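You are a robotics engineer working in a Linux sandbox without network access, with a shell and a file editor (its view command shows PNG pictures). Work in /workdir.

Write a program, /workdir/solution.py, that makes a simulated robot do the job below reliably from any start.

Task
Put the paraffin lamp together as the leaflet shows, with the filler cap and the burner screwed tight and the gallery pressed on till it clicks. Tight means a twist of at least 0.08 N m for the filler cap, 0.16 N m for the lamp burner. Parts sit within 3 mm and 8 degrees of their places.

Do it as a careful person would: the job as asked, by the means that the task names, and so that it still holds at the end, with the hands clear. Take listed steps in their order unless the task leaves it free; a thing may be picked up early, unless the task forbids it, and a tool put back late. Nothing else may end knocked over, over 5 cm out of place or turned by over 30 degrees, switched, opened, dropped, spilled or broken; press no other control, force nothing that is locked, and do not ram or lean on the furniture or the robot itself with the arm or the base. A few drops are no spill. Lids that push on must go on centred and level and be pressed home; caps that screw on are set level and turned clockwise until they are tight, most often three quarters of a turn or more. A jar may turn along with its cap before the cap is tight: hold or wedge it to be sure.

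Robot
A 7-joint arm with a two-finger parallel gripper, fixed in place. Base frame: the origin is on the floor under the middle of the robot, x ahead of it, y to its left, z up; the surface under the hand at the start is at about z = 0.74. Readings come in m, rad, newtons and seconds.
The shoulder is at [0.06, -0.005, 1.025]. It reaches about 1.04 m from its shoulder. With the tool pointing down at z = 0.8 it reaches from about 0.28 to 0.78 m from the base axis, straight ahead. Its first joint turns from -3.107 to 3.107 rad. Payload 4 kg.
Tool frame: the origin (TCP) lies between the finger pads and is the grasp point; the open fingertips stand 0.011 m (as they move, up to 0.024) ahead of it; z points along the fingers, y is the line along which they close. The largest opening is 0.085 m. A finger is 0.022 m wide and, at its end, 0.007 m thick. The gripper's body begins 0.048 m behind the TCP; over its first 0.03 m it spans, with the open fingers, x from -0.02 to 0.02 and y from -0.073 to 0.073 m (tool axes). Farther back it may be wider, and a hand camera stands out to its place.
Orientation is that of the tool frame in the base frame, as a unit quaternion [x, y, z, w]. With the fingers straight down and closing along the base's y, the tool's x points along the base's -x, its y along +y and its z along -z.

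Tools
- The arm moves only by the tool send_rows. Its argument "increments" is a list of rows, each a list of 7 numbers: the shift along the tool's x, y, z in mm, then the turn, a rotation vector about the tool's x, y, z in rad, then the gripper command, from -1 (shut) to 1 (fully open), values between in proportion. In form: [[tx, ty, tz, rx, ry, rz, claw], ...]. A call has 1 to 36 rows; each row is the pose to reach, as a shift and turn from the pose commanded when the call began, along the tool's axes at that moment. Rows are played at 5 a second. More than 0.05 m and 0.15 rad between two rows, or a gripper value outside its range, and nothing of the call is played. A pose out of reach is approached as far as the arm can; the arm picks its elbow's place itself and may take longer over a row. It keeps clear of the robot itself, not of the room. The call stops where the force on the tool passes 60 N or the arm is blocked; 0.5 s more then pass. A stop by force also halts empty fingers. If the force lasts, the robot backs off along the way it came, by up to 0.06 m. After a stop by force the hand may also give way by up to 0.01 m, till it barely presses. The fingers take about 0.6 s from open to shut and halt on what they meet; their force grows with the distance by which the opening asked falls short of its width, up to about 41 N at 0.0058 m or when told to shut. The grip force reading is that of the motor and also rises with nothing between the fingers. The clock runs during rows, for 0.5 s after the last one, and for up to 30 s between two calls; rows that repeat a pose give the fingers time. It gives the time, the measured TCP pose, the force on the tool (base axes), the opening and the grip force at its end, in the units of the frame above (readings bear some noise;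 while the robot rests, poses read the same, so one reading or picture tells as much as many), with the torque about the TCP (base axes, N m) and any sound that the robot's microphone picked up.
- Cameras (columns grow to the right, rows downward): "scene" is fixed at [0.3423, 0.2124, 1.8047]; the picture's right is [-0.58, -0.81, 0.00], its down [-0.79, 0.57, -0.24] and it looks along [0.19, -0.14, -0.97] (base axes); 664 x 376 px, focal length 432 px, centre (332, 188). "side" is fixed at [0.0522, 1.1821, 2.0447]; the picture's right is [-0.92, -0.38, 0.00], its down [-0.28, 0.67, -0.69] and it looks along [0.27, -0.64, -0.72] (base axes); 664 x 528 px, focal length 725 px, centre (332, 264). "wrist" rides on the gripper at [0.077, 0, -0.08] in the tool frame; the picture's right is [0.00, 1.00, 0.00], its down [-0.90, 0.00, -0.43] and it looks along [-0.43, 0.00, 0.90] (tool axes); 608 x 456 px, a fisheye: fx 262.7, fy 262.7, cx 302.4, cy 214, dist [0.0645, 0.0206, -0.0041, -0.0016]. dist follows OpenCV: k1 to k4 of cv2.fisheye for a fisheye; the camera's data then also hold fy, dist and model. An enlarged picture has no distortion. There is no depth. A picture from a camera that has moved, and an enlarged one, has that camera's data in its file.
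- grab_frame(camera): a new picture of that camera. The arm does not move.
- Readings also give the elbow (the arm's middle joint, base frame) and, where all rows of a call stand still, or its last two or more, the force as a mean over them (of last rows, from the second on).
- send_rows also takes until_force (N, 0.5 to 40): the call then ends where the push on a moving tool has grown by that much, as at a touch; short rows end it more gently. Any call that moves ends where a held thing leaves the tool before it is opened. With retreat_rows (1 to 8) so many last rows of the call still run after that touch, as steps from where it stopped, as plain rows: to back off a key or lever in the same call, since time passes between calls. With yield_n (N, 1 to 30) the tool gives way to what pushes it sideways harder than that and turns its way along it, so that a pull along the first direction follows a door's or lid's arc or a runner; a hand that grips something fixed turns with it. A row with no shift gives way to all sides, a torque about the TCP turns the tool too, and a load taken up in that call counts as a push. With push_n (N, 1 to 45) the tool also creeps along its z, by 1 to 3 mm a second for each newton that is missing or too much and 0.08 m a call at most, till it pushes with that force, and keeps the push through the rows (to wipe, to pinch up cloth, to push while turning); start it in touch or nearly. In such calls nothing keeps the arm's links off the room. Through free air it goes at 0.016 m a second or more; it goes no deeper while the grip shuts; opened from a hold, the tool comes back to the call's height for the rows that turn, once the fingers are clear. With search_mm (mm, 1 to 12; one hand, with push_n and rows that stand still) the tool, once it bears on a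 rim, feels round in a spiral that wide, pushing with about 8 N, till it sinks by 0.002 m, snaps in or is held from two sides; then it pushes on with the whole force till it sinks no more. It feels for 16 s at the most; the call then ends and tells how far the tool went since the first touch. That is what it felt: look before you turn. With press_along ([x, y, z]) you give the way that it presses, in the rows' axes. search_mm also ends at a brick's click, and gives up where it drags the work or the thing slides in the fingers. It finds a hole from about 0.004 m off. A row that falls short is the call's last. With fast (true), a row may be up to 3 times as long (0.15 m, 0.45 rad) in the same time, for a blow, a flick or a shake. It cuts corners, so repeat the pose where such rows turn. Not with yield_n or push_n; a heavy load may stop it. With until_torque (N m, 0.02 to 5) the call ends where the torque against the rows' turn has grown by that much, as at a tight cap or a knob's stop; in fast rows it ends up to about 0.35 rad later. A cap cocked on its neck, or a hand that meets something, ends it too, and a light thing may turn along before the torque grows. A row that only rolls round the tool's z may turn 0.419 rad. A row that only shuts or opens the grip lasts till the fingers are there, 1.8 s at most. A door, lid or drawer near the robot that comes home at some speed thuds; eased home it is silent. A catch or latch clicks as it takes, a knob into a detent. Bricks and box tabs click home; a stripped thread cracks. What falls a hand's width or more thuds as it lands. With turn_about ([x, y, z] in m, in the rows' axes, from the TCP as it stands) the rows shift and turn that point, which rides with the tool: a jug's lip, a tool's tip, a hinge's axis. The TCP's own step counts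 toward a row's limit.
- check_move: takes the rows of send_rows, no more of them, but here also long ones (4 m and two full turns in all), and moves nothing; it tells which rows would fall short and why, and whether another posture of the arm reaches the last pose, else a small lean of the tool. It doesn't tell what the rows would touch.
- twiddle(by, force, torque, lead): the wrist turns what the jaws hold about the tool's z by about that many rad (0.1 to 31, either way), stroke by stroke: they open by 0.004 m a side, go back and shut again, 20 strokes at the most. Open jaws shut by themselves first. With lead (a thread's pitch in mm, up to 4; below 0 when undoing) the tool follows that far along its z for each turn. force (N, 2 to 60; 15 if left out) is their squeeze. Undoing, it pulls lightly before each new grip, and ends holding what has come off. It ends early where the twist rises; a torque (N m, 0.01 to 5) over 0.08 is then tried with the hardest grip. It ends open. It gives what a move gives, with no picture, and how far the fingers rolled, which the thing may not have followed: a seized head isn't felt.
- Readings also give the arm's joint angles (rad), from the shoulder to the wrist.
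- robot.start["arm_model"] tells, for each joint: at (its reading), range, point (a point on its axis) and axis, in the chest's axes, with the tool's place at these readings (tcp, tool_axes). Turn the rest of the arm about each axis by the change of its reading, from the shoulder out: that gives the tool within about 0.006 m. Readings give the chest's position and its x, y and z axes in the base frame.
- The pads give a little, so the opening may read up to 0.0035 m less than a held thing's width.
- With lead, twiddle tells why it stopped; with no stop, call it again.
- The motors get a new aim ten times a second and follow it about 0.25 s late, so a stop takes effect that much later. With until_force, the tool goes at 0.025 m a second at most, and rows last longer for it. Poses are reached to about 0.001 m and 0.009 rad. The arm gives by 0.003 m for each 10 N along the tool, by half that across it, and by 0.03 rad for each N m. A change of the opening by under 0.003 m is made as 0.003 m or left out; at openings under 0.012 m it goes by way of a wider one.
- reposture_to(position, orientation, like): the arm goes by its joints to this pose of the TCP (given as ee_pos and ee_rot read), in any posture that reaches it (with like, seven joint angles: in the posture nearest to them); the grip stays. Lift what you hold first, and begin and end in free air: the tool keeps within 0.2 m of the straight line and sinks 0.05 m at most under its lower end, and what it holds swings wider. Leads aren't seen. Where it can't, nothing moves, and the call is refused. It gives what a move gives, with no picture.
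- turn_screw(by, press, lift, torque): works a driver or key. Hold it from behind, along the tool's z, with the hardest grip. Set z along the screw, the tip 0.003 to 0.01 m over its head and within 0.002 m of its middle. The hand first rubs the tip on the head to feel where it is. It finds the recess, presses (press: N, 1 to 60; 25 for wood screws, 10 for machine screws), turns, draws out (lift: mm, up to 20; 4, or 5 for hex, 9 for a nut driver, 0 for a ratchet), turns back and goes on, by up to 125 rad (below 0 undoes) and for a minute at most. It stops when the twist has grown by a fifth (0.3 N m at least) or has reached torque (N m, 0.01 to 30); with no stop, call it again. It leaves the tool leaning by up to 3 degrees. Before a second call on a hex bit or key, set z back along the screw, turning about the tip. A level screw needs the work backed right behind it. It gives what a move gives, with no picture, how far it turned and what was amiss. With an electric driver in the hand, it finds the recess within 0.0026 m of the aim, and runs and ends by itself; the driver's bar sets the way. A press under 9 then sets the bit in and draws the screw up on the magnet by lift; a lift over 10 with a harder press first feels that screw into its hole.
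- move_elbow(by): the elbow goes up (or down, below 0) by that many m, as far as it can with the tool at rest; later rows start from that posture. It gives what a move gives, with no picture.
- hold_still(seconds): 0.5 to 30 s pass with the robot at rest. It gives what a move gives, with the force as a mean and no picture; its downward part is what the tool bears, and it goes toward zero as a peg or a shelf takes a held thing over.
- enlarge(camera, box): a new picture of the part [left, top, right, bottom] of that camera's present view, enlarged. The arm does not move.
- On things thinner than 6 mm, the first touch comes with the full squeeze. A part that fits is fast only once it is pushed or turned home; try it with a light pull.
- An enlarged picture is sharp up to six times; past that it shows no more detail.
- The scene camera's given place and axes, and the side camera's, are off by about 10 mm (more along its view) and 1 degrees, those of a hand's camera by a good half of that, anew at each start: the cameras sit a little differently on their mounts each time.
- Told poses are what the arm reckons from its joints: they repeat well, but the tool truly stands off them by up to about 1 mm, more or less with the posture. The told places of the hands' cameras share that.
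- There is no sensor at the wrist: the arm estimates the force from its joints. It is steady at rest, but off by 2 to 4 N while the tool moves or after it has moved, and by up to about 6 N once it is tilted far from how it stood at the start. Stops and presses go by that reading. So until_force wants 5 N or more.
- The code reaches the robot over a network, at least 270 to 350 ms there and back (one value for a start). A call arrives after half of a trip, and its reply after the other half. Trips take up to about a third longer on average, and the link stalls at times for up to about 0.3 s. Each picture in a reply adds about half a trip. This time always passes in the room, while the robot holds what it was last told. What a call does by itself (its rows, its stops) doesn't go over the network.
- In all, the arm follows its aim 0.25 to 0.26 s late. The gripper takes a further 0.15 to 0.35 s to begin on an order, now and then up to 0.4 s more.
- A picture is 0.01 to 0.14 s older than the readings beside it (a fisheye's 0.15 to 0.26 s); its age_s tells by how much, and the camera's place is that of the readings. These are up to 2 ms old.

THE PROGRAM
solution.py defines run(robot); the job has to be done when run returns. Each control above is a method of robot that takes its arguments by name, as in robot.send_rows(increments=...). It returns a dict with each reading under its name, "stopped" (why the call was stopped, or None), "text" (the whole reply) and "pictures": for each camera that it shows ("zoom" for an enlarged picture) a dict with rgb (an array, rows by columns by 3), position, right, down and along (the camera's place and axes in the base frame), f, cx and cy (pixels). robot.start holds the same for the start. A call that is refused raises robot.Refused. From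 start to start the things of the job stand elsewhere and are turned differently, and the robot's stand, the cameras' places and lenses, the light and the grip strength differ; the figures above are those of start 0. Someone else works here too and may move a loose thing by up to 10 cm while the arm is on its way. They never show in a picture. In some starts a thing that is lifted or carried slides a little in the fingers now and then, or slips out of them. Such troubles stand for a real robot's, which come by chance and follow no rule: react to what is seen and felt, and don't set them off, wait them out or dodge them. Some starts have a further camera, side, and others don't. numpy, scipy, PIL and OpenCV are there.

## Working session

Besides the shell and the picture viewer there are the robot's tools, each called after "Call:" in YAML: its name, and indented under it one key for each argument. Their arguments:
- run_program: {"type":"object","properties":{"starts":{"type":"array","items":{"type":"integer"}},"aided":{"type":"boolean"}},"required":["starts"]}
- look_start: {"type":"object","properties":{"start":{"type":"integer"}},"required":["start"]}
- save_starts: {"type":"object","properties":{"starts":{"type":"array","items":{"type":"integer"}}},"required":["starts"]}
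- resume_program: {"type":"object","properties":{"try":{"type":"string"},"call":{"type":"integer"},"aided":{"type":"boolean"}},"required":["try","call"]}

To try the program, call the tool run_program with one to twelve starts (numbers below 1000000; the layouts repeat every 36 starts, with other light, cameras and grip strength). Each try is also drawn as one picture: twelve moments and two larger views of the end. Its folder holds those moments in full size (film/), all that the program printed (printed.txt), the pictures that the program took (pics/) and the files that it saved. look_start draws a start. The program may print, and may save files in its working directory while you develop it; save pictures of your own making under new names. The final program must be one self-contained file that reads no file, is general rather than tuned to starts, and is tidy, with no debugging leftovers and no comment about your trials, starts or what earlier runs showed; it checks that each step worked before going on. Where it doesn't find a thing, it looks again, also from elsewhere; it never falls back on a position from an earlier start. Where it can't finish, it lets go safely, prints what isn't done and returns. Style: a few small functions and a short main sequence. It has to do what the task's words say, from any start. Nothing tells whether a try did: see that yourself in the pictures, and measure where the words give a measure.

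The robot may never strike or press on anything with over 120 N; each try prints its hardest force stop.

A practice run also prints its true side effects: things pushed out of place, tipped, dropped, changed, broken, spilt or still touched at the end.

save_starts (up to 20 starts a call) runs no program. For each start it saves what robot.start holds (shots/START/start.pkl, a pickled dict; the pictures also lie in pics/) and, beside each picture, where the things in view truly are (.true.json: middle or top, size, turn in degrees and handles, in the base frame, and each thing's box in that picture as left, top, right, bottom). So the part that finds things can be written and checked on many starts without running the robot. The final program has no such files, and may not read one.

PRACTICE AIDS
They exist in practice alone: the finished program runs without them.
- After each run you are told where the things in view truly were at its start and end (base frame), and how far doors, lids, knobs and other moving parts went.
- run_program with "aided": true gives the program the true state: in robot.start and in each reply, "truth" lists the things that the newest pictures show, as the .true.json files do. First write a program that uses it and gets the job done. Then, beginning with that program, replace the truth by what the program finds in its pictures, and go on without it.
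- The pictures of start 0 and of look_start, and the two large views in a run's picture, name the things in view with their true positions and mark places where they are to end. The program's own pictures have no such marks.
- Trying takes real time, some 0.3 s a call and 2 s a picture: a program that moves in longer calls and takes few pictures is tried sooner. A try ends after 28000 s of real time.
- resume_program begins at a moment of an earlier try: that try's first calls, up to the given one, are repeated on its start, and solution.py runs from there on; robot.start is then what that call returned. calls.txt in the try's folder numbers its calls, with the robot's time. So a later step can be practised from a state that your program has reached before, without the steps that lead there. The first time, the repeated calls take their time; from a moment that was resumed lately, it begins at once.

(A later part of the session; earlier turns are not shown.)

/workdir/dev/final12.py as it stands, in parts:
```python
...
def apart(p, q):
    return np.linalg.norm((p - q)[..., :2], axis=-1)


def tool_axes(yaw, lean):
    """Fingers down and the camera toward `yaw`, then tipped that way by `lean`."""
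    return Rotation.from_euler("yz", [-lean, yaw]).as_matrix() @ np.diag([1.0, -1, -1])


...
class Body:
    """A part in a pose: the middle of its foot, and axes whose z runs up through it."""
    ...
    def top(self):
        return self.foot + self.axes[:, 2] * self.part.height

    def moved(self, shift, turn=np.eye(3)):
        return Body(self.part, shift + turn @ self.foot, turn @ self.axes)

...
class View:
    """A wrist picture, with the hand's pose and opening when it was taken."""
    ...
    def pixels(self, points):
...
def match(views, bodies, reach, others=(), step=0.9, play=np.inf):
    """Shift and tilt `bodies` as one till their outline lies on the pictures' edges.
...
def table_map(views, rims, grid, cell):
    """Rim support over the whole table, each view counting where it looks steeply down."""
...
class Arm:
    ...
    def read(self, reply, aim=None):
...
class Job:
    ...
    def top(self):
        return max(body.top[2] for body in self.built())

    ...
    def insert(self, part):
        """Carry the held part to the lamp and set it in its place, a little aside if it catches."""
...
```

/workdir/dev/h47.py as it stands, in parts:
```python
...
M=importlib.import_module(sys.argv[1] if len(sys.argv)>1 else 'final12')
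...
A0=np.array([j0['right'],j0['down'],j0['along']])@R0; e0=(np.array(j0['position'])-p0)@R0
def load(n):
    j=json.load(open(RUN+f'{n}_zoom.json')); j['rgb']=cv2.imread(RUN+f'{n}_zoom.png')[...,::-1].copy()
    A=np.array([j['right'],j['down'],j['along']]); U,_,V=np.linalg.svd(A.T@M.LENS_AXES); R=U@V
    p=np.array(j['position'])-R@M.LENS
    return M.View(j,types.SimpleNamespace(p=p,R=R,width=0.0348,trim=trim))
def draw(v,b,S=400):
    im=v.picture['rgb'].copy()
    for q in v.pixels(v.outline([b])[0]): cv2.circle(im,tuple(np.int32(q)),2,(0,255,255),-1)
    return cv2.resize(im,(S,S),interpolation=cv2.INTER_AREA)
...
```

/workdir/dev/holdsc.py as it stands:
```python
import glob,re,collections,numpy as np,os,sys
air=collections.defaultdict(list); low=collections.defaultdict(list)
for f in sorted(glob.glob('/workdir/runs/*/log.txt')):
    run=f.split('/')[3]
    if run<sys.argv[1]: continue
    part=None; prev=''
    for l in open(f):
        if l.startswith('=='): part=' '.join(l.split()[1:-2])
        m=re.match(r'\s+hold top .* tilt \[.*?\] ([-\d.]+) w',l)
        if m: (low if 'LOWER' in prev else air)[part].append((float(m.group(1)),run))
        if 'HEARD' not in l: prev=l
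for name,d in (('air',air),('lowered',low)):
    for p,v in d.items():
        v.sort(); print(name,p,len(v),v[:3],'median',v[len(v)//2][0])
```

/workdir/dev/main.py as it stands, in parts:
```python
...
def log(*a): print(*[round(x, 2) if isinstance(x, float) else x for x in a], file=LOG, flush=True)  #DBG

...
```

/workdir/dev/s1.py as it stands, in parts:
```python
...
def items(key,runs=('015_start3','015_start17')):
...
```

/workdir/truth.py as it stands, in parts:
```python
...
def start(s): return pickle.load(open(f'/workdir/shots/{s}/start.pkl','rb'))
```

View /workdir/v/m.png

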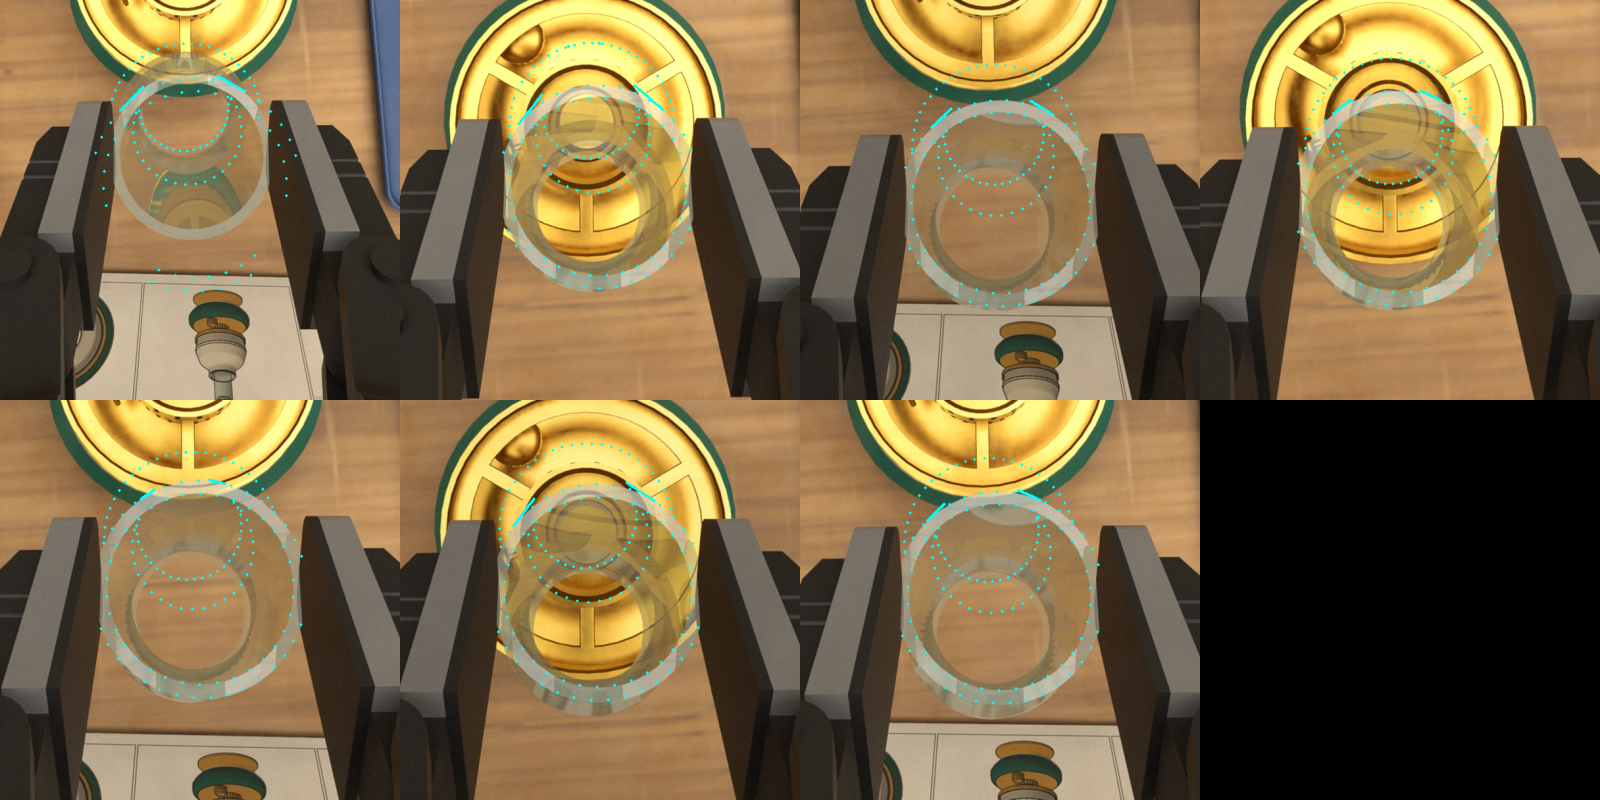

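```bash
cd /workdir && python3 - <<'E'
import glob,re,collections,numpy as np
d=collections.defaultdict(list)
for f in sorted(glob.glob('runs/*/log.txt')):
    run=f.split('/')[1]
    if run<'030': continue
    for l in open(f):
        m=re.match(r'\s+spot (.*?) \[(.*?)\] \[(.*?)\]',l)
        if m:
            s=sorted(map(float,m.group(3).split()))[::-1]; d[m.group(1)].append((s[0],s[1],run))
for p,v in d.items():
    v.sort(); print(p,len(v),'low',[(a,r) for a,b,r in v[:5]],'med',v[len(v)//2][0],'second med',np.median([b for a,b,r in v]),'max',np.sort([b for a,b,r in v])[-3:])
E
python3 dev/holdsc.py 040; ls runs/*/*check_hold*.png | wc -l; ls runs/*/*check_hold*.png | cut -d/ -f2 | cut -d_ -f1 | uniq -c; df -h /workdir | tail -1; nproc
cat > solution.py <<'E'
def run(robot):
    print(robot.start['text'][:1500]); print(robot.start['stopped'])
E
```

```text
fount 73 low [(1.05, '049_start36033'), (1.06, '049_start36033'), (1.28, '030_start203'), (1.29, '042_start233'), (1.29, '049_start36033')] med 1.57 second med 0.86 max [0.97 0.97 1.03]
white lamp shade 102 low [(0.44, '065_start50041'), (0.45, '065_start50041'), (0.47, '065_start50041'), (0.47, '065_start50041'), (0.56, '065_start50041')] med 1.88 second med 0.9 max [1.04 1.06 1.1 ]
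shade ring 86 low [(1.7, '052_start50009'), (1.73, '047_start1003'), (1.75, '047_start1029'), (1.75, '030_start211'), (1.77, '041_start1005')] med 1.87 second med 0.885 max [0.96 0.96 0.98]
lamp burner 78 low [(1.71, '038_start144'), (1.71, '043_start234'), (1.73, '052_start50009'), (1.73, '039_start234'), (1.74, '068_start60022')] med 1.84 second med 1.29 max [1.38 1.38 1.4 ]
smoke cap 107 low [(1.47, '065_start50041'), (1.72, '047_start1003'), (1.76, '065_start50041'), (1.76, '065_start50041'), (1.77, '045_start1021')] med 1.87 second med 1.64 max [1.76 1.77 1.77]
chimney gallery 89 low [(1.61, '043_start234'), (1.61, '042_start232'), (1.63, '039_start234'), (1.66, '030_start206'), (1.68, '041_start1005')] med 1.77 second med 1.17 max [1.33 1.33 1.36]
wick sleeve 74 low [(1.67, '068_start60022'), (1.7, '066_start50012'), (1.78, '039_start234'), (1.78, '038_start223'), (1.78, '038_start219')] med 1.95 second med 1.1949999999999998 max [1.3  1.32 1.32]
flame spreader 78 low [(1.66, '030_start201'), (1.66, '039_start234'), (1.67, '030_start211'), (1.7, '030_start200'), (1.7, '052_start50009')] med 1.84 second med 1.23 max [1.34 1.37 1.39]
filler cap 74 low [(1.25, '045_start1019'), (1.39, '038_start219'), (1.41, '068_start60022'), (1.41, '030_start206'), (1.42, '045_start1023')] med 1.6 second med 0.895 max [1.08 1.08 1.16]
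glass chimney 94 low [(1.03, '030_start206'), (1.1, '045_start1021'), (1.1, '045_start1019'), (1.14, '041_start1005'), (1.15, '043_start235')] med 1.29 second med 0.67 max [0.81 0.82 0.83]
air filler cap 50 [(0.59, '056_start50041'), (0.61, '047_start1027'), (0.68, '045_start1013')] median 0.8
air wick sleeve 46 [(0.8, '059_start50039'), (0.84, '041_start1002'), (0.84, '042_start1009')] median 0.91
air lamp burner 49 [(0.78, '045_start1023'), (0.78, '059_start50010'), (0.78, '066_start50012')] median 0.81
air flame spreader 51 [(0.72, '043_start1005'), (0.73, '047_start1029'), (0.74, '042_start1009')] median 0.83
air shade ring 49 [(0.81, '059_start50039'), (0.81, '065_start50039'), (0.81, '066_start50039')] median 0.86
air chimney gallery 51 [(0.78, '066_start50039'), (0.79, '065_start50039'), (0.8, '043_start1005')] median 0.85
air glass chimney 54 [(0.64, '065_start50039'), (0.66, '045_start1019'), (0.66, '045_start1021')] median 0.73
air white lamp shade 46 [(0.94, '047_start1027'), (0.95, '050_start36033'), (0.96, '042_start232')] median 0.98
air smoke cap 48 [(0.74, '045_start1023'), (0.85, '042_start1009'), (0.88, '042_start1003')] median 0.92
lowered filler cap 50 [(0.64, '047_start1027'), (0.65, '042_start235'), (0.67, '047_start1009')] median 0.74
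lowered wick sleeve 42 [(0.72, '065_start50020'), (0.76, '045_start1021'), (0.78, '050_start36033')] median 0.84
lowered lamp burner 49 [(0.77, '066_start50012'), (0.78, '066_start50003'), (0.78, '066_start50003')] median 0.82
lowered flame spreader 51 [(0.6, '045_start1019'), (0.67, '042_start235'), (0.67, '056_start50041')] median 0.79
lowered shade ring 49 [(0.82, '068_start60022'), (0.83, '050_start36033'), (0.83, '059_start50039')] median 0.87
lowered chimney gallery 51 [(0.73, '066_start50039'), (0.74, '066_start50039'), (0.74, '068_start60022')] median 0.81
lowered glass chimney 54 [(0.74, '065_start50039'), (0.75, '042_start200'), (0.75, '065_start50020')] median 0.82
lowered white lamp shade 41 [(0.84, '045_start1021'), (0.87, '047_start1029'), (0.88, '045_start1019')] median 0.97
lowered smoke cap 48 [(0.86, '041_start1005'), (0.87, '042_start1005'), (0.87, '042_start231')] median 0.93
2073
     54 025
    165 026
    104 027
    194 028
    150 029
    217 030
    150 038
    144 039
     36 041
    148 042
    114 043
     74 045
     79 047
     18 050
     18 052
     20 056
     54 059
    150 065
    128 066
     36 068
     20 071
/dev/vda        252G   19G   63G  23% /
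2
```

Call:
resume_program:
  try: "070_start60047"
  call: 715

```text
start 60047: the program ran to its end; ended at 1331 s after 0 calls; force stops 0; side effects: lamp leaflet is still touched; picture: runs/077_start60047/film.png
truly, at the start (base frame, m): green lamp fount middle [0.69, -0.04, 0.804], turned 90.0 degrees; wick sleeve middle [0.73, -0.23, 0.771], turned 90.0 degrees; flame spreader middle [0.65, -0.225, 0.765], turned 90.0 degrees; shade ring middle [0.716, 0.184, 0.749], turned 91.0 degrees; glass chimney middle [0.804, 0.304, 0.805], turned -165.0 degrees; white lamp shade middle [0.598, 0.276, 0.787], turned 91.0 degrees; smoke cap middle [0.57, -0.23, 0.759], turned 90.0 degrees; filler cap middle [0.711, -0.305, 0.751], turned 41.0 degrees; lamp burner middle [0.65, -0.346, 0.769], turned 90.0 degrees; chimney gallery middle [0.57, -0.345, 0.754], turned 180.0 degrees; lamp leaflet middle [0.388, -0.09, 0.873], turned 85.0 degrees
truly, at the end (base frame, m): green lamp fount middle [0.689, -0.037, 0.804], turned 81.0 degrees; wick sleeve middle [0.69, -0.037, 0.843], turned 103.0 degrees; flame spreader middle [0.689, -0.037, 0.869], turned 117.0 degrees; shade ring middle [0.688, -0.037, 0.85], turned 57.0 degrees; glass chimney middle [0.892, 0.019, 0.764], turned 13.0 degrees; white lamp shade middle [0.598, 0.276, 0.787], turned 91.0 degrees; smoke cap middle [0.57, -0.23, 0.759], turned 90.0 degrees; filler cap middle [0.728, -0.009, 0.824], turned 32.0 degrees; lamp burner middle [0.687, -0.032, 0.842], turned -72.0 degrees; chimney gallery middle [0.689, -0.037, 0.867], turned -143.0 degrees; red lamp tray middle [0.657, 0.231, 0.745], turned 91.0 degrees
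truly, parts that move: barrel pump handle turns from 0 (shut) to 40 (open) degrees: -0 at the start, -0 to -0 on the way, -0 at the end
clock: 1331.0
ee_pos: [0.6213, 0.3706, 1.0755]
ee_rot: [0.922, 0.275, 0.263, -0.078]
ft_force: [1.4, -0.3, -3.4]
mean force: [1.26, -0.35, -2.96]
moment: [0.26, -0.05, 0.15]
grip_width: 0.0853
finger_force: 0.1
joint angles: [3.063, -0.892, 1.639, 1.283, 1.239, 1.257, -0.677]
elbow: [0.384, -0.0129, 1.294]
joints allow a turn about the tool's z of: [2.269, -3.665]
chest position: [-0.0002, -0.0002, 1.0247]
chest axes: [[1.0, 0.0, 0.0], [0.0, 1.0, 0.0], [0.0, 0.0, 1.0]]
None
```

```bash
cd /workdir && cp dev/final12.py solution.py; ls runs/*/001_survey_.png | cut -d/ -f2 | tr '\n' ' '; cat > dev/fspot.py <<'E'
import sys,glob,pickle,types,re,cv2,numpy as np
sys.path.insert(0,'/workdir/dev'); import final12 as M
np.set_printoptions(precision=2,suppress=True,linewidth=200)
def cands(views,part,table,taken):
    MM=M.MM; cell=1.4*MM
    x,y=np.meshgrid(np.arange(0.26,1.04,cell),np.arange(-0.7,0.7,cell)); grid=np.dstack([x,y,0*x+table+3*MM])
    score,found=M.table_map(views,part.marks,grid,cell),[]
    for c,r in taken: score[M.apart(grid,c)<r]=0
    for _ in range(12 if part is M.CHIMNEY else 5):
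        body=M.Body(part,grid.reshape(-1,3)[score.argmax()])
        nearest=sorted(views,key=lambda v:np.linalg.norm(v.pixels(body.top)-(304,150)))[:3]
        m,seen=M.match(nearest,[body],(2,2,3,0,0)); found.append((m.foot,seen,score.max()/6))
        score[M.apart(grid,body.foot)<0.015]=0
    return found
out=[]
for run in sys.argv[1:]:
    run='/workdir/runs/'+run
    txt=open(run+'/log.txt').read()
    t=np.array(re.search(r'^trim \[(.*?)\]',txt,re.M).group(1).split(),float)*1e-3
    views=[]
    for f in sorted(glob.glob(run+'/0*_survey_.pkl'))[:14]:
        d=pickle.load(open(f,'rb')); d['pic']['rgb']=cv2.imread(f[:-3]+'png')[...,::-1].copy()
        views.append(M.View(d['pic'],types.SimpleNamespace(p=d['p'],R=d['R'],width=d['w'],trim=t[:6])))
    spots={}
    for m in re.finditer(r'spot (.*?) \[(.*?)\]',txt): spots.setdefault(m.group(1),np.array(m.group(2).split(),float)*1e-3)
    for part in [M.FOUNT]+M.PARTS:
        others=[(spots[q.name],q.radius+0.011) for q in [M.FOUNT]+M.PARTS if q is not part]
        me=spots[part.name]
        f=cands(views,part,t[8],others)
        tr=[c for c in f if M.apart(c[0],me)<0.008]; fa=[c for c in f if M.apart(c[0],me)>part.radius+0.03]
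        if not fa: fa=cands(views,part,t[8],others+[(me,part.radius+0.03)])
        out.append((run,part.name,tr,fa))
        b=max(fa,key=lambda c:c[1]+c[2])
        print(run[-10:],part.name,'true',[np.round(c[1:],2) for c in tr[:1]],'false',b[0][:2],np.round(b[1:],2),flush=True)
E
```

```text
025_start1 025_start34 025_start8 026_start81 026_start82 026_start84 026_start85 026_start86 026_start88 026_start90 026_start92 026_start93 027_start2 027_start3 027_start4 028_start108 028_start113 028_start114 028_start115 028_start131 028_start132 028_start133 028_start134 028_start136 028_start137 028_start138 028_start140 029_start108 029_start131 029_start134 029_start141 029_start143 029_start144 029_start145 029_start158 030_start200 030_start201 030_start202 030_start203 030_start204 030_start205 030_start206 030_start207 030_start208 030_start209 030_start210 030_start211 038_start144 038_start200 038_start202 038_start205 038_start219 038_start223 038_start226 038_start231 039_start231 039_start232 039_start233 039_start234 039_start235 039_start236 039_start237 039_start238 041_start1002 041_start1005 042_start1003 042_start1005 042_start1009 042_start200 042_start231 042_start232 042_start233 042_start235 043_start1003 043_start1005 043_start200 043_start234 043_start235 043_start236 045_start1013 045_start1019 045_start1021 045_start1023 047_start1003 047_start1009 047_start1027 047_start1029 049_start36033 050_start36033 052_start50009 056_start50041 059_start50010 059_start50029 059_start50039 065_start50020 065_start50033 065_start50039 065_start50041 066_start50003 066_start50012 066_start50039 066_start50041 068_start60021 068_start60022 071_start60047 
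```

```bash
cd /workdir && (OMP_NUM_THREADS=1 python3 dev/fspot.py 071_start60047 030_start206 045_start1021 045_start1019 041_start1005 043_start235 068_start60022 > /tmp/a.txt & OMP_NUM_THREADS=1 python3 dev/fspot.py 050_start36033 052_start50009 038_start219 030_start203 042_start233 065_start50039 047_start1003 > /tmp/b.txt; wait); cat /tmp/a.txt /tmp/b.txt | sed 's/array//; s/_start/ /' | sort -k3,4 -s | cut -c1-120
```

```text
start60047 lamp burner true [([0.92, 0.86])] false [0.48 0.06] [0.74 0.44]
 1021 lamp burner true [([0.94, 0.84])] false [ 0.84 -0.1 ] [0.78 0.51]
 1019 lamp burner true [([0.94, 0.95])] false [ 0.81 -0.21] [0.77 0.53]
 1005 lamp burner true [([0.92, 0.89])] false [0.46 0.11] [0.61 0.39]
start60022 lamp burner true [([0.92, 0.82])] false [0.44 0.25] [0.6  0.39]
start36033 lamp burner true [([0.91, 0.92])] false [0.46 0.12] [0.59 0.43]
start50009 lamp burner true [([0.94, 0.81])] false [ 0.86 -0.14] [0.83 0.54]
start50039 lamp burner true [([0.92, 0.98])] false [0.47 0.05] [0.73 0.44]
 1003 lamp burner true [([0.92, 0.87])] false [ 0.85 -0.25] [0.78 0.5 ]
start60047 filler cap true [([0.99, 0.79])] false [0.47 0.06] [0.68 0.31]
start60047 smoke cap true [([1.  , 0.93])] false [0.48 0.05] [0.77 0.49]
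 1021 filler cap true [([0.89, 0.61])] false [0.76 0.28] [0.47 0.32]
 1021 smoke cap true [([1.  , 0.82])] false [ 0.85 -0.1 ] [0.92 0.63]
 1019 filler cap true [([0.91, 0.61])] false [ 0.82 -0.21] [0.56 0.34]
 1019 smoke cap true [([1.  , 0.83])] false [ 0.81 -0.21] [0.89 0.59]
 1005 filler cap true [([0.99, 0.75])] false [ 0.52 -0.4 ] [0.43 0.27]
 1005 smoke cap true [([1.  , 0.87])] false [0.46 0.11] [0.6  0.46]
start60022 filler cap true [([0.8 , 0.62])] false [0.28 0.27] [0.32 0.43]
start60022 smoke cap true [([1.  , 0.83])] false [0.44 0.25] [0.68 0.39]
start36033 filler cap true [([0.98, 0.73])] false [0.53 0.32] [0.52 0.28]
start36033 smoke cap true [([1. , 0.9])] false [0.46 0.12] [0.59 0.5 ]
start50009 filler cap true [([0.83, 0.6 ])] false [0.55 0.09] [0.48 0.33]
start50009 smoke cap true [([1.  , 0.82])] false [ 0.87 -0.15] [0.95 0.64]
start50039 filler cap true [([0.99, 0.81])] false [ 0.27 -0.17] [0.66 0.34]
start50039 smoke cap true [([1.  , 0.94])] false [0.47 0.06] [0.82 0.49]
 1003 filler cap true [([1.  , 0.77])] false [ 0.86 -0.25] [0.61 0.38]
 1003 smoke cap true [([1.  , 0.83])] false [ 0.85 -0.25] [0.92 0.58]
0 206 chimney gallery true [([0.97, 0.7 ])] false [ 0.8  -0.27] [0.75 0.46]
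3 235 chimney gallery true [([0.97, 0.8 ])] false [ 0.82 -0.2 ] [0.67 0.5 ]
8 219 chimney gallery true [([0.98, 0.8 ])] false [0.45 0.26] [0.51 0.33]
0 203 chimney gallery true [([0.96, 0.73])] false [ 0.83 -0.22] [0.72 0.51]
2 233 chimney gallery true [([0.96, 0.78])] false [ 0.86 -0.32] [0.75 0.52]
start60047 glass chimney true [([0.72, 0.51])] false [ 0.62 -0.31] [0.23 0.4 ]
 1021 glass chimney true [([0.77, 0.49])] false [0.7 0.1] [0.23 0.45]
 1019 glass chimney true [([0.74, 0.43])] false [ 0.79 -0.21] [0.23 0.39]
 1005 glass chimney true [([0.75, 0.4 ])] false [0.47 0.11] [0.52 0.29]
start60022 glass chimney true [([0.7 , 0.48])] false [0.33 0.47] [0.2  0.29]
start36033 glass chimney true [([0.77, 0.42])] false [0.47 0.11] [0.39 0.31]
start50009 glass chimney true [([0.74, 0.57])] false [0.71 0.1 ] [0.18 0.46]
start50039 glass chimney true [([0.73, 0.54])] false [ 0.63 -0.3 ] [0.18 0.43]
 1003 glass chimney true [([0.79, 0.4 ])] false [0.72 0.12] [0.27 0.4 ]
0 206 filler cap true [([0.82, 0.58])] false [ 0.49 -0.26] [0.58 0.3 ]
3 235 filler cap true [([0.99, 0.81])] false [ 0.81 -0.2 ] [0.54 0.35]
8 219 filler cap true [([0.78, 0.6 ])] false [0.3  0.28] [0.51 0.5 ]
0 203 filler cap true [([0.91, 0.73])] false [ 0.82 -0.02] [0.63 0.31]
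2 233 filler cap true [([0.86, 0.69])] false [ 0.86 -0.33] [0.58 0.45]
0 206 flame spreader true [([0.92, 0.94])] false [ 0.79 -0.27] [0.73 0.47]
3 235 flame spreader true [([0.97, 1.06])] false [ 0.81 -0.2 ] [0.69 0.53]
8 219 flame spreader true [([0.84, 0.95])] false [0.45 0.26] [0.69 0.41]
0 203 flame spreader true [([0.79, 0.97])] false [ 0.84 -0.02] [0.68 0.61]
2 233 flame spreader true [([0.79, 1.04])] false [ 0.84 -0.12] [0.68 0.62]
0 206 fount true [([0.89, 0.75])] false [ 0.88 -0.29] [0.18 0.16]
3 235 fount true [([0.9 , 0.83])] false [ 0.85 -0.2 ] [0.18 0.16]
8 219 fount true [([0.9 , 0.77])] false [0.4  0.25] [0.24 0.13]
0 203 fount true [([0.9 , 0.86])] false [0.69 0.14] [0.23 0.14]
2 233 fount true [([0.89, 0.91])] false [0.69 0.15] [0.23 0.15]
start60047 chimney gallery true [([0.99, 0.85])] false [0.47 0.05] [0.67 0.41]
 1021 chimney gallery true [([0.94, 0.74])] false [ 0.85 -0.1 ] [0.78 0.51]
 1019 chimney gallery true [([0.97, 0.73])] false [ 0.82 -0.21] [0.68 0.49]
 1005 chimney gallery true [([0.99, 0.77])] false [0.46 0.11] [0.56 0.39]
start60022 chimney gallery true [([0.99, 0.78])] false [0.44 0.25] [0.51 0.32]
start36033 chimney gallery true [([0.98, 0.81])] false [0.46 0.12] [0.55 0.39]
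start50009 chimney gallery true [([0.95, 0.76])] false [ 0.87 -0.15] [0.78 0.51]
start50039 chimney gallery true [([0.97, 0.86])] false [0.47 0.05] [0.65 0.41]
 1003 chimney gallery true [([0.97, 0.81])] false [ 0.86 -0.25] [0.72 0.48]
0 206 glass chimney true [([0.66, 0.37])] false [ 0.78 -0.27] [0.44 0.36]
3 235 glass chimney true [([0.69, 0.45])] false [ 0.79 -0.21] [0.2  0.39]
8 219 glass chimney true [([0.72, 0.52])] false [0.33 0.48] [0.21 0.3 ]
0 203 glass chimney true [([0.8 , 0.56])] false [0.7  0.11] [0.22 0.39]
2 233 glass chimney true [([0.83, 0.47])] false [ 0.83 -0.31] [0.19 0.48]
0 206 lamp burner true [([0.94, 0.87])] false [ 0.79 -0.27] [0.85 0.47]
3 235 lamp burner true [([0.94, 1.  ])] false [ 0.81 -0.2 ] [0.78 0.52]
8 219 lamp burner true [([0.92, 0.83])] false [0.45 0.26] [0.57 0.37]
0 203 lamp burner true [([0.93, 0.94])] false [ 0.82 -0.22] [0.82 0.56]
2 233 lamp burner true [([0.92, 0.99])] false [ 0.85 -0.32] [0.81 0.49]
start60047 white lamp shade true [([0.89, 0.97])] false [0.27 0.36] [0.17 0.3 ]
 1021 white lamp shade true [([0.91, 0.95])] false [ 0.83 -0.1 ] [0.47 0.27]
 1019 white lamp shade true [([0.93, 0.99])] false [ 0.8  -0.21] [0.37 0.25]
 1005 white lamp shade true [([0.9 , 0.97])] false [0.3  0.41] [0.24 0.28]
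start60022 white lamp shade true [([0.94, 0.93])] false [0.3  0.49] [0.17 0.23]
start36033 white lamp shade true [([0.91, 1.  ])] false [0.3  0.41] [0.24 0.3 ]
start50009 white lamp shade true [([0.91, 0.94])] false [ 0.85 -0.15] [0.38 0.35]
start50039 white lamp shade true [([0.9 , 0.97])] false [0.3  0.41] [0.19 0.29]
 1003 white lamp shade true [([0.9, 0.9])] false [ 0.84 -0.25] [0.34 0.29]
start60047 shade ring true [([0.94, 0.94])] false [0.47 0.06] [0.28 0.27]
 1021 shade ring true [([0.94, 0.89])] false [ 0.85 -0.11] [0.36 0.3 ]
 1019 shade ring true [([0.95, 0.91])] false [ 0.82 -0.21] [0.33 0.3 ]
 1005 shade ring true [([0.95, 0.83])] false [0.46 0.12] [0.24 0.26]
start60022 shade ring true [([0.95, 0.89])] false [0.44 0.25] [0.25 0.21]
start36033 shade ring true [([0.95, 0.9 ])] false [0.46 0.12] [0.25 0.26]
start50009 shade ring true [([0.94, 0.88])] false [ 0.87 -0.15] [0.38 0.31]
start50039 shade ring true [([0.94, 0.95])] false [0.47 0.06] [0.25 0.27]
 1003 shade ring true [([0.93, 0.85])] false [ 0.86 -0.25] [0.34 0.3 ]
0 206 shade ring true [([0.95, 0.89])] false [ 0.8  -0.27] [0.35 0.26]
3 235 shade ring true [([0.94, 0.97])] false [ 0.82 -0.21] [0.34 0.29]
8 219 shade ring true [([0.95, 0.87])] false [0.45 0.26] [0.23 0.22]
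0 203 shade ring true [([0.94, 0.91])] false [ 0.83 -0.23] [0.37 0.31]
2 233 shade ring true [([0.94, 0.98])] false [ 0.86 -0.32] [0.48 0.3 ]
start60047 wick sleeve true [([0.92, 1.07])] false [0.48 0.06] [0.72 0.36]
 1021 wick sleeve true [([0.81, 1.03])] false [ 0.84 -0.1 ] [0.7  0.42]
 1019 wick sleeve true [([0.84, 1.09])] false [ 0.81 -0.21] [0.6  0.43]
 1005 wick sleeve true [([0.87, 0.99])] false [0.47 0.11] [0.57 0.36]
start60022 wick sleeve true [([0.81, 0.86])] false [0.44 0.25] [0.64 0.33]
start36033 wick sleeve true [([0.91, 0.98])] false [0.46 0.12] [0.59 0.39]
start50009 wick sleeve true [([0.83, 0.94])] false [ 0.86 -0.14] [0.67 0.46]
start50039 wick sleeve true [([0.91, 1.11])] false [0.48 0.06] [0.74 0.37]
 1003 wick sleeve true [([0.86, 1.01])] false [ 0.85 -0.24] [0.56 0.45]
0 206 smoke cap true [([1.  , 0.81])] false [ 0.8  -0.27] [0.91 0.53]
3 235 smoke cap true [([1.  , 0.89])] false [ 0.81 -0.21] [0.88 0.6 ]
8 219 smoke cap true [([1.  , 0.87])] false [0.45 0.25] [0.68 0.4 ]
0 203 smoke cap true [([1.  , 0.88])] false [ 0.82 -0.22] [0.92 0.63]
2 233 smoke cap true [([1.  , 0.92])] false [ 0.86 -0.33] [0.89 0.59]
start60047 flame spreader true [([0.88, 0.97])] false [0.48 0.06] [0.75 0.47]
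 1021 flame spreader true [([0.86, 0.86])] false [ 0.84 -0.1 ] [0.8  0.52]
 1019 flame spreader true [([0.95, 1.  ])] false [ 0.81 -0.21] [0.71 0.53]
 1005 flame spreader true [([0.87, 0.95])] false [0.47 0.11] [0.68 0.46]
start60022 flame spreader true [([0.81, 0.97])] false [0.44 0.25] [0.68 0.38]
start36033 flame spreader true [([0.89, 0.96])] false [0.46 0.12] [0.65 0.47]
start50009 flame spreader true [([0.84, 0.82])] false [ 0.86 -0.15] [0.76 0.54]
start50039 flame spreader true [([0.88, 1.02])] false [0.48 0.06] [0.74 0.47]
 1003 flame spreader true [([0.88, 0.99])] false [ 0.86 -0.04] [0.63 0.55]
 1003 fount true [([0.44, 0.23])] false [0.7  0.16] [0.24 0.15]
start36033 fount true [([0.51, 0.29])] false [0.29 0.3 ] [0.2  0.19]
 1005 fount true [([0.88, 0.82])] false [0.28 0.3 ] [0.2  0.16]
start60047 fount true [([0.89, 0.88])] false [0.43 0.06] [0.26 0.15]
 1021 fount true [([0.89, 0.77])] false [ 0.88 -0.11] [0.26 0.14]
 1019 fount true [([0.89, 0.92])] false [ 0.93 -0.45] [0.19 0.15]
start50009 fount true [([0.89, 0.77])] false [0.7  0.22] [0.21 0.16]
start50039 fount true [([0.89, 0.88])] false [0.43 0.06] [0.26 0.15]
start60022 fount true [([0.9 , 0.82])] false [ 0.69 -0.18] [0.21 0.13]
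0 206 white lamp shade true [([0.92, 0.92])] false [ 0.78 -0.27] [0.5  0.25]
3 235 white lamp shade true [([0.9 , 0.99])] false [ 0.8  -0.21] [0.41 0.26]
8 219 white lamp shade true [([0.92, 0.86])] false [0.3  0.49] [0.21 0.25]
0 203 white lamp shade true [([0.9, 0.9])] false [ 0.81 -0.22] [0.45 0.26]
2 233 white lamp shade true [([0.91, 0.97])] false [ 0.84 -0.33] [0.4  0.27]
0 206 wick sleeve true [([0.84, 0.96])] false [ 0.79 -0.27] [0.61 0.39]
3 235 wick sleeve true [([0.87, 1.15])] false [ 0.81 -0.2 ] [0.65 0.44]
8 219 wick sleeve true [([0.82, 0.96])] false [0.45 0.26] [0.63 0.33]
0 203 wick sleeve true [([0.88, 1.11])] false [ 0.82 -0.22] [0.6  0.46]
2 233 wick sleeve true [([0.88, 1.23])] false [ 0.85 -0.32] [0.64 0.44]
```

```bash
cd /workdir && python3 - <<'E'
import re
s=open('dev/h47.py').read()
s=s.replace("U,_,V=np.linalg.svd(A.T@M.LENS_AXES)","U,_,V=np.linalg.svd(A.T@A0)").replace("-R@M.LENS\n","-R@e0\n")
open('dev/h47.py','w').write(s)
E
cat > dev/h47b.py <<'E'
from h47 import *
v=load(426)
body=M.match([v],[M.Body(M.CHIMNEY,np.array([.8045,.3043,.7397]))],(3,3,0,0,0))[0]
yaw=np.arctan2(v.R[0,1],-v.R[1,1])
g=M.Body(M.CHIMNEY,body.foot-v.p,M.tool_axes(yaw,0)*[1,-1,-1]).moved(np.zeros(3),v.R.T); g.foot[1]=0
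print(g.top*1e3)
tiles=[]
v=load(432)
for sl,rz in ((0,30),(0,6),(10,6),(20,6),(30,6),(15,15),(20,30)):
    b,s=M.match([v],[g.moved(-sl*1e-3*g.axes[:,2]).moved(v.p,v.R)],(4,0.1,rz,0.1,10),[],step=1.1,play=(5,5,40,10,10))
    print(sl,rz,'top',b.top*1e3,'mid',(b.top+b.foot)*500,'tilt',np.degrees(b.axes[:2,2]),'%.2f'%s); tiles.append(draw(v,b))
cv2.imwrite('/workdir/v/m.png',np.vstack([np.hstack(tiles[:4]),np.hstack(tiles[4:]+[tiles[0]*0])])[...,::-1])
E
cd dev && python3 h47.py && python3 h47b.py
```

```text
[[-0.    1.    0.  ]
 [-0.9   0.   -0.43]
 [-0.43 -0.    0.9 ]] [ 0.08 -0.   -0.08]
[0.8  0.3  0.87]
gripped [ 7.36  0.13 -0.27]
432 [ 616.9  -32.2 1022.8] top [ 623.45  -32.57 1025.73] mid [623.58 -32.58 960.73] tilt [-0.11  0.01] 0.43
438 [ 681.75  -36.84 1026.87] top [ 688.81  -37.36 1007.51] mid [692.3 -37.6 942.6] tilt [-3.08  0.22] 0.64
443 [ 618.01  -33.59 1047.44] top [ 623.46  -33.92 1026.35] mid [620.16 -33.59 961.44] tilt [ 2.91 -0.29] 0.52
449 [ 683.04  -36.84 1027.19] top [ 689.34  -37.15 1006.37] mid [687.81 -37.08 941.38] tilt [ 1.34 -0.06] 0.68
454 [ 616.13  -32.26 1047.97] top [ 623.01  -32.72 1027.41] mid [622.52 -32.71 962.41] tilt [ 0.43 -0.01] 0.52
460 [ 683.38  -37.35 1027.09] top [ 690.39  -37.75 1006.4 ] mid [693.26 -37.25 941.46] tilt [-2.53 -0.44] 0.69
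464 [ 616.85  -34.46 1048.39] top [ 623.07  -34.89 1027.49] mid [621.96 -34.83 962.5 ] tilt [ 0.98 -0.05] 0.58
[ 7.36  0.13 -0.27]
0 30 top [ 623.45  -32.57 1025.73] mid [623.58 -32.58 960.73] tilt [-0.11  0.01] 0.43
0 6 top [ 623.45  -32.57 1025.73] mid [623.58 -32.58 960.73] tilt [-0.11  0.01] 0.43
10 6 top [ 623.83  -32.61 1009.6 ] mid [622.32 -31.38 944.63] tilt [ 1.33 -1.09] 0.56
20 6 top [ 623.68  -32.54 1002.36] mid [622.52 -31.86 937.38] tilt [ 1.02 -0.6 ] 0.66
30 6 top [ 623.71  -32.49 1002.24] mid [621.73 -32.16 937.27] tilt [ 1.75 -0.3 ] 0.73
15 15 top [ 623.7   -32.51 1002.44] mid [621.71 -32.16 937.47] tilt [ 1.75 -0.31] 0.72
20 30 top [ 623.68  -32.54 1002.36] mid [622.52 -31.86 937.38] tilt [ 1.02 -0.6 ] 0.66
```

View /workdir/v/m.png

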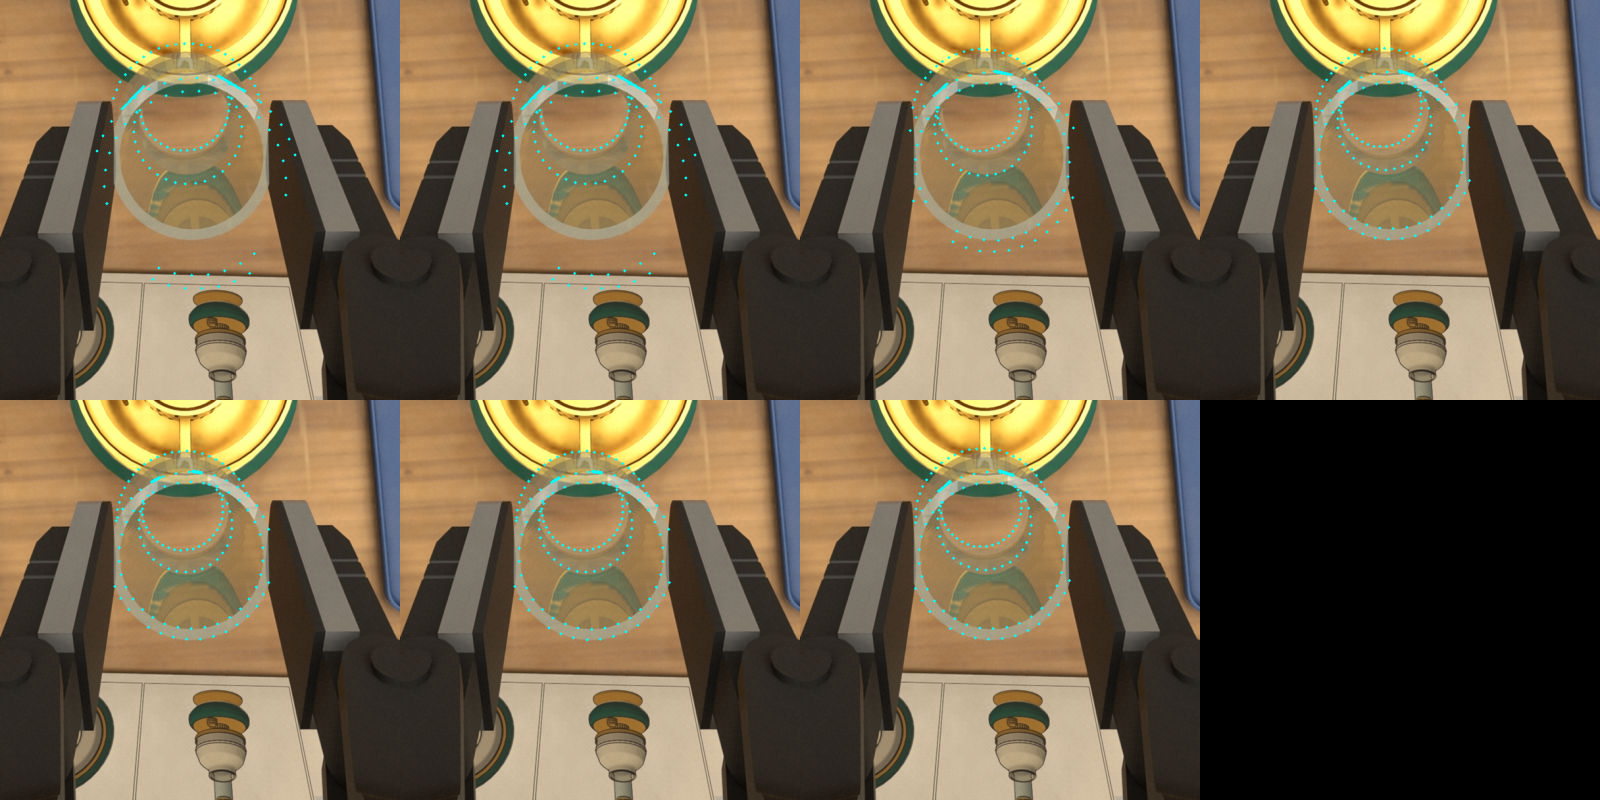

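```bash
cd /workdir && cat > dev/hreg.py <<'E'
import sys,glob,pickle,types,re,cv2,numpy as np,collections
sys.path.insert(0,'/workdir/dev'); import final12 as M
np.set_printoptions(precision=1,suppress=True,linewidth=200)
P={p.name:p for p in M.PARTS}
fs=[f for f in sorted(glob.glob('/workdir/runs/*/*check_hold*.pkl')) if f.split('/')[3]>='038'][int(sys.argv[1])::2]
res=[]
for f in fs:
    d=pickle.load(open(f,'rb'))
    if not d['bodies']: continue
    d['pic']['rgb']=cv2.imread(f[:-3]+'png')[...,::-1].copy()
    v=M.View(d['pic'],types.SimpleNamespace(p=d['p'],R=d['R'],width=d['w'],trim=d['trim']))
    n,foot,axes=d['bodies'][0]; part=P[n]; g=M.Body(part,foot,axes); D=part.depth*1e3
    if d['w']<part.width-0.005: continue
    fit=lambda b,rz: M.match([v],[b],(4,0.1,rz,0.1,10),[],step=1.1,play=(5,5,40,10,10))
    a=fit(g,D/2); c=fit(g.moved(-0.7*part.depth*g.axes[:,2]),D/2)
    tr=d['truth']; t=[x for x in ((tr['things'] if isinstance(tr,dict) else tr) or []) if x['name']==n]
    res.append((f,n,[(b.top-g.top,np.degrees(b.axes[:2,2]-g.axes[:2,2]),s) for b,s in (a,c)],t[0]['foot_top_z'][1]-g.top[2] if t else None))
pickle.dump(res,open(f'/tmp/hreg{sys.argv[1]}.pkl','wb'))
E
time (OMP_NUM_THREADS=1 timeout 560 python3 dev/hreg.py 0 & OMP_NUM_THREADS=1 timeout 560 python3 dev/hreg.py 1; wait)
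python3 - <<'E'
import pickle,numpy as np,collections
np.set_printoptions(precision=1,suppress=True,linewidth=200)
res=sum([pickle.load(open(f'/tmp/hreg{i}.pkl','rb')) for i in (0,1)],[]); print(len(res))
gap=collections.defaultdict(list)
for f,n,(a,c),t in sorted(res,key=lambda r:r[0]):
    if np.linalg.norm(a[0]-c[0])>0.0015 or abs(a[1]-c[1]).max()>2:
        gap[n].append(c[2]-a[2])
        if c[2]>a[2]: print(f[14:-4],'A',a[0]*1e3,a[1],'%.2f'%a[2],'C',c[0]*1e3,c[1],'%.2f'%c[2],t and round(t*1e3,1))
for n,g in gap.items(): print(n,len(g),np.round(np.sort(g)[-5:],2).tolist())
E
```

```text
1171
038_start202/050_check_hold_flame_spreader A [-0.   0.1 -0.1] [ 0.3 -0.3] 0.62 C [-1.1  0.1 -1.6] [ 0.3 -0.5] 0.69 0.1
038_start231/048_check_hold_flame_spreader A [ 0.2 -0.1  0.4] [-0.7  0.2] 0.77 C [-1.2  0.1 -1.6] [-1.   0.6] 0.81 -0.3
038_start231/050_check_hold_flame_spreader A [-0.   0.  -0.1] [ 0.6 -0. ] 0.55 C [-1.1  0.1 -1.6] [0.5 0.5] 0.62 -1.1
039_start232/048_check_hold_flame_spreader A [ 0.1 -0.2  0.4] [-0.5 -0.1] 0.84 C [-1.1  0.1 -1.6] [-0.9  0.1] 0.89 -0.8
039_start232/050_check_hold_flame_spreader A [ 0.   0.1 -0.1] [ 0.2 -0.1] 0.51 C [-1.2  0.2 -2. ] [ 1.4 -0. ] 0.57 -1.2
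039_start233/050_check_hold_flame_spreader A [ 0.1  0.  -0. ] [ 0. -0.] 0.58 C [-1.1  0.4 -1.6] [ 0.5 -0.7] 0.59 0.1
039_start234/050_check_hold_flame_spreader A [ 0.1 -0.   0. ] [-0.3 -0.1] 0.55 C [-1.1  0.2 -1.6] [0.7 0. ] 0.62 -1.0
039_start236/050_check_hold_flame_spreader A [ 0.  0. -0.] [ 0.1 -0. ] 0.50 C [-1.6  0.3 -2.2] [ 0.8 -0.8] 0.70 -1.0
041_start1005/048_check_hold_flame_spreader A [-0.1  0.  -0.1] [ 0.  -0.5] 0.81 C [-1.2  0.1 -1.6] [-0.2 -0.6] 0.85 0.3
042_start1003/050_check_hold_flame_spreader A [ 0.1 -0.  -0. ] [ 0.1 -0. ] 0.50 C [-1.2  0.5 -1.9] [0.5 1. ] 0.54 -0.1
042_start1005/050_check_hold_flame_spreader A [0.1 0.  0. ] [-0.2 -0.5] 0.47 C [-2.8  0.3 -2.3] [-1.4 -0.6] 0.51 1.6
042_start1009/050_check_hold_flame_spreader A [ 0.1  0.1 -0. ] [-0.2  0. ] 0.58 C [-0.9  0.3 -1.6] [-0.7  0.2] 0.59 -0.5
042_start1009/051_check_hold_flame_spreader A [ 0.  -0.2  0.3] [-0.   0.1] 0.74 C [-1.2  0.1 -1.6] [-0.4  0.2] 0.84 0.1
042_start232/050_check_hold_flame_spreader A [ 0.1  0.  -0. ] [-0.2 -0. ] 0.55 C [-1.   0.2 -1.6] [1.  0.3] 0.67 0.3
042_start233/051_check_hold_flame_spreader A [ 0.2  0.5 -0.2] [-1.5 -0.3] 0.81 C [-0.7  0.6 -1.7] [-1.5 -0.4] 0.82 -0.2
042_start235/048_check_hold_flame_spreader A [-0.1 -0.9  0.3] [-0.2 -1. ] 0.79 C [-1.3 -0.5 -1.6] [-0.5 -1. ] 0.85 -0.4
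043_start1003/053_check_hold_flame_spreader A [-0.1  0.  -0.1] [1.  0.4] 0.57 C [-1.   0.4 -1.6] [0.7 0.4] 0.64 -1.3
043_start234/062_check_hold_chimney_gallery A [-0.4 -0.3 -6.4] [ 1. -1.] 0.43 C [ -0.8   0.  -11.7] [ 2.5 -0.5] 0.90 -10.9
043_start235/050_check_hold_flame_spreader A [ 0.   0.1 -0.1] [ 0.  -0.5] 0.51 C [-1.1  0.3 -1.7] [ 0.8 -0.9] 0.55 -0.0
043_start236/066_check_hold_flame_spreader A [ 0.   0.  -0.2] [-0.7 -0.4] 0.54 C [-1.3  0.2 -1.6] [ 0.4 -0. ] 0.59 -0.3
045_start1019/066_check_hold_flame_spreader A [ 0.1  0.1 -0.2] [-0.1 -0.3] 0.47 C [-0.9  0.3 -1.6] [-0.2  0.1] 0.47 -0.1
045_start1021/050_check_hold_flame_spreader A [ 0.   0.1 -0.1] [ 0.5 -0.3] 0.54 C [-1.3  0.1 -1.9] [ 2.3 -0. ] 0.58 0.2
045_start1023/025_check_hold_filler_cap A [-0.  -0.2 -0.4] [0.8 0.3] 0.93 C [-0.3 -0.2 -1.4] [-3.   0.3] 0.96 0.6
045_start1023/050_check_hold_flame_spreader A [-0. -0.  0.] [ 0.8 -0.2] 0.63 C [-1.3  0.  -1.6] [1.8 0.4] 0.65 0.9
047_start1003/066_check_hold_flame_spreader A [ 0.1 -0.2  0. ] [ 0.2 -0.1] 0.54 C [-1.   0.2 -1.6] [0.1 0.1] 0.60 -1.3
047_start1027/066_check_hold_flame_spreader A [0.1 0.1 0.4] [-0.7  0.1] 0.82 C [-1.1  0.3 -1.6] [-0.8  0.2] 0.89 -0.7
047_start1027/068_check_hold_flame_spreader A [-0.  -0.1 -0.2] [ 0.6 -0. ] 0.58 C [-1.2  0.2 -2.2] [0.4 0.4] 0.70 -1.4
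052_start50009/046_check_hold_filler_cap A [ 0.1  0.2 -0.1] [-0.5  0.4] 0.70 C [-0.8  0.8 -1.5] [0.3 1. ] 0.77 -0.5
052_start50009/071_check_hold_flame_spreader A [-0.   0.  -0.1] [ 0.9 -0.3] 0.62 C [-2.4  0.2 -3.2] [ 2. -1.] 0.62 0.6
056_start50041/051_check_hold_flame_spreader A [ 0.1  0.1 -0.1] [-0.   0.1] 0.80 C [-1.   0.3 -1.6] [-0.2  0.1] 0.87 -0.5
065_start50033/062_check_hold_flame_spreader A [ 0.1 -0.1 -0. ] [-0.3 -0.1] 0.54 C [-1.   0.2 -1.6] [2. 1.] 0.62 0.9
065_start50041/059_check_hold_flame_spreader A [ 0.1 -0.1 -0. ] [ 0.2 -0.1] 0.57 C [-1.   0.1 -1.7] [-0.3 -0.1] 0.70 -1.2
065_start50041/060_check_hold_flame_spreader A [-0.  -0.3  0.3] [-0.1  0.1] 0.79 C [-1.3 -0.1 -1.6] [-0.4  0.2] 0.91 -1.2
065_start50041/062_check_hold_flame_spreader A [-0.   0.1 -0.2] [ 0.6 -0.3] 0.56 C [-1.   0.2 -1.7] [-0.1  0.3] 0.67 -1.2
066_start50039/059_check_hold_flame_spreader A [ 0.1 -0.  -0. ] [-0.3 -0. ] 0.61 C [-1.3 -0.  -1.7] [2.5 0.4] 0.66 0.2
066_start50041/056_check_hold_flame_spreader A [-0.  -0.1  0. ] [ 0.6 -0. ] 0.54 C [-1.1  0.1 -1.6] [0.5 0.3] 0.66 -0.4
068_start60022/050_check_hold_flame_spreader A [ 0.1 -0.   0. ] [-0.2 -0. ] 0.60 C [-1.2 -0.1 -1.6] [ 0.9 -0.6] 0.62 1.3
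filler cap 112 [-0.03, -0.02, -0.01, 0.02, 0.07]
wick sleeve 118 [-0.25, -0.24, -0.24, -0.2, -0.11]
lamp burner 125 [-0.18, -0.18, -0.18, -0.18, -0.17]
flame spreader 116 [0.12, 0.12, 0.13, 0.13, 0.2]
shade ring 13 [-0.15, -0.13, -0.11, -0.1, -0.09]
chimney gallery 133 [-0.18, -0.18, -0.16, -0.16, 0.47]
glass chimney 140 [-0.11, -0.08, -0.07, -0.06, -0.02]
white lamp shade 40 [-0.03, -0.03, -0.02, -0.02, -0.01]
smoke cap 127 [-0.18, -0.17, -0.16, -0.16, -0.14]
real	1m46.195s
user	3m12.803s
sys	0m11.639s
```

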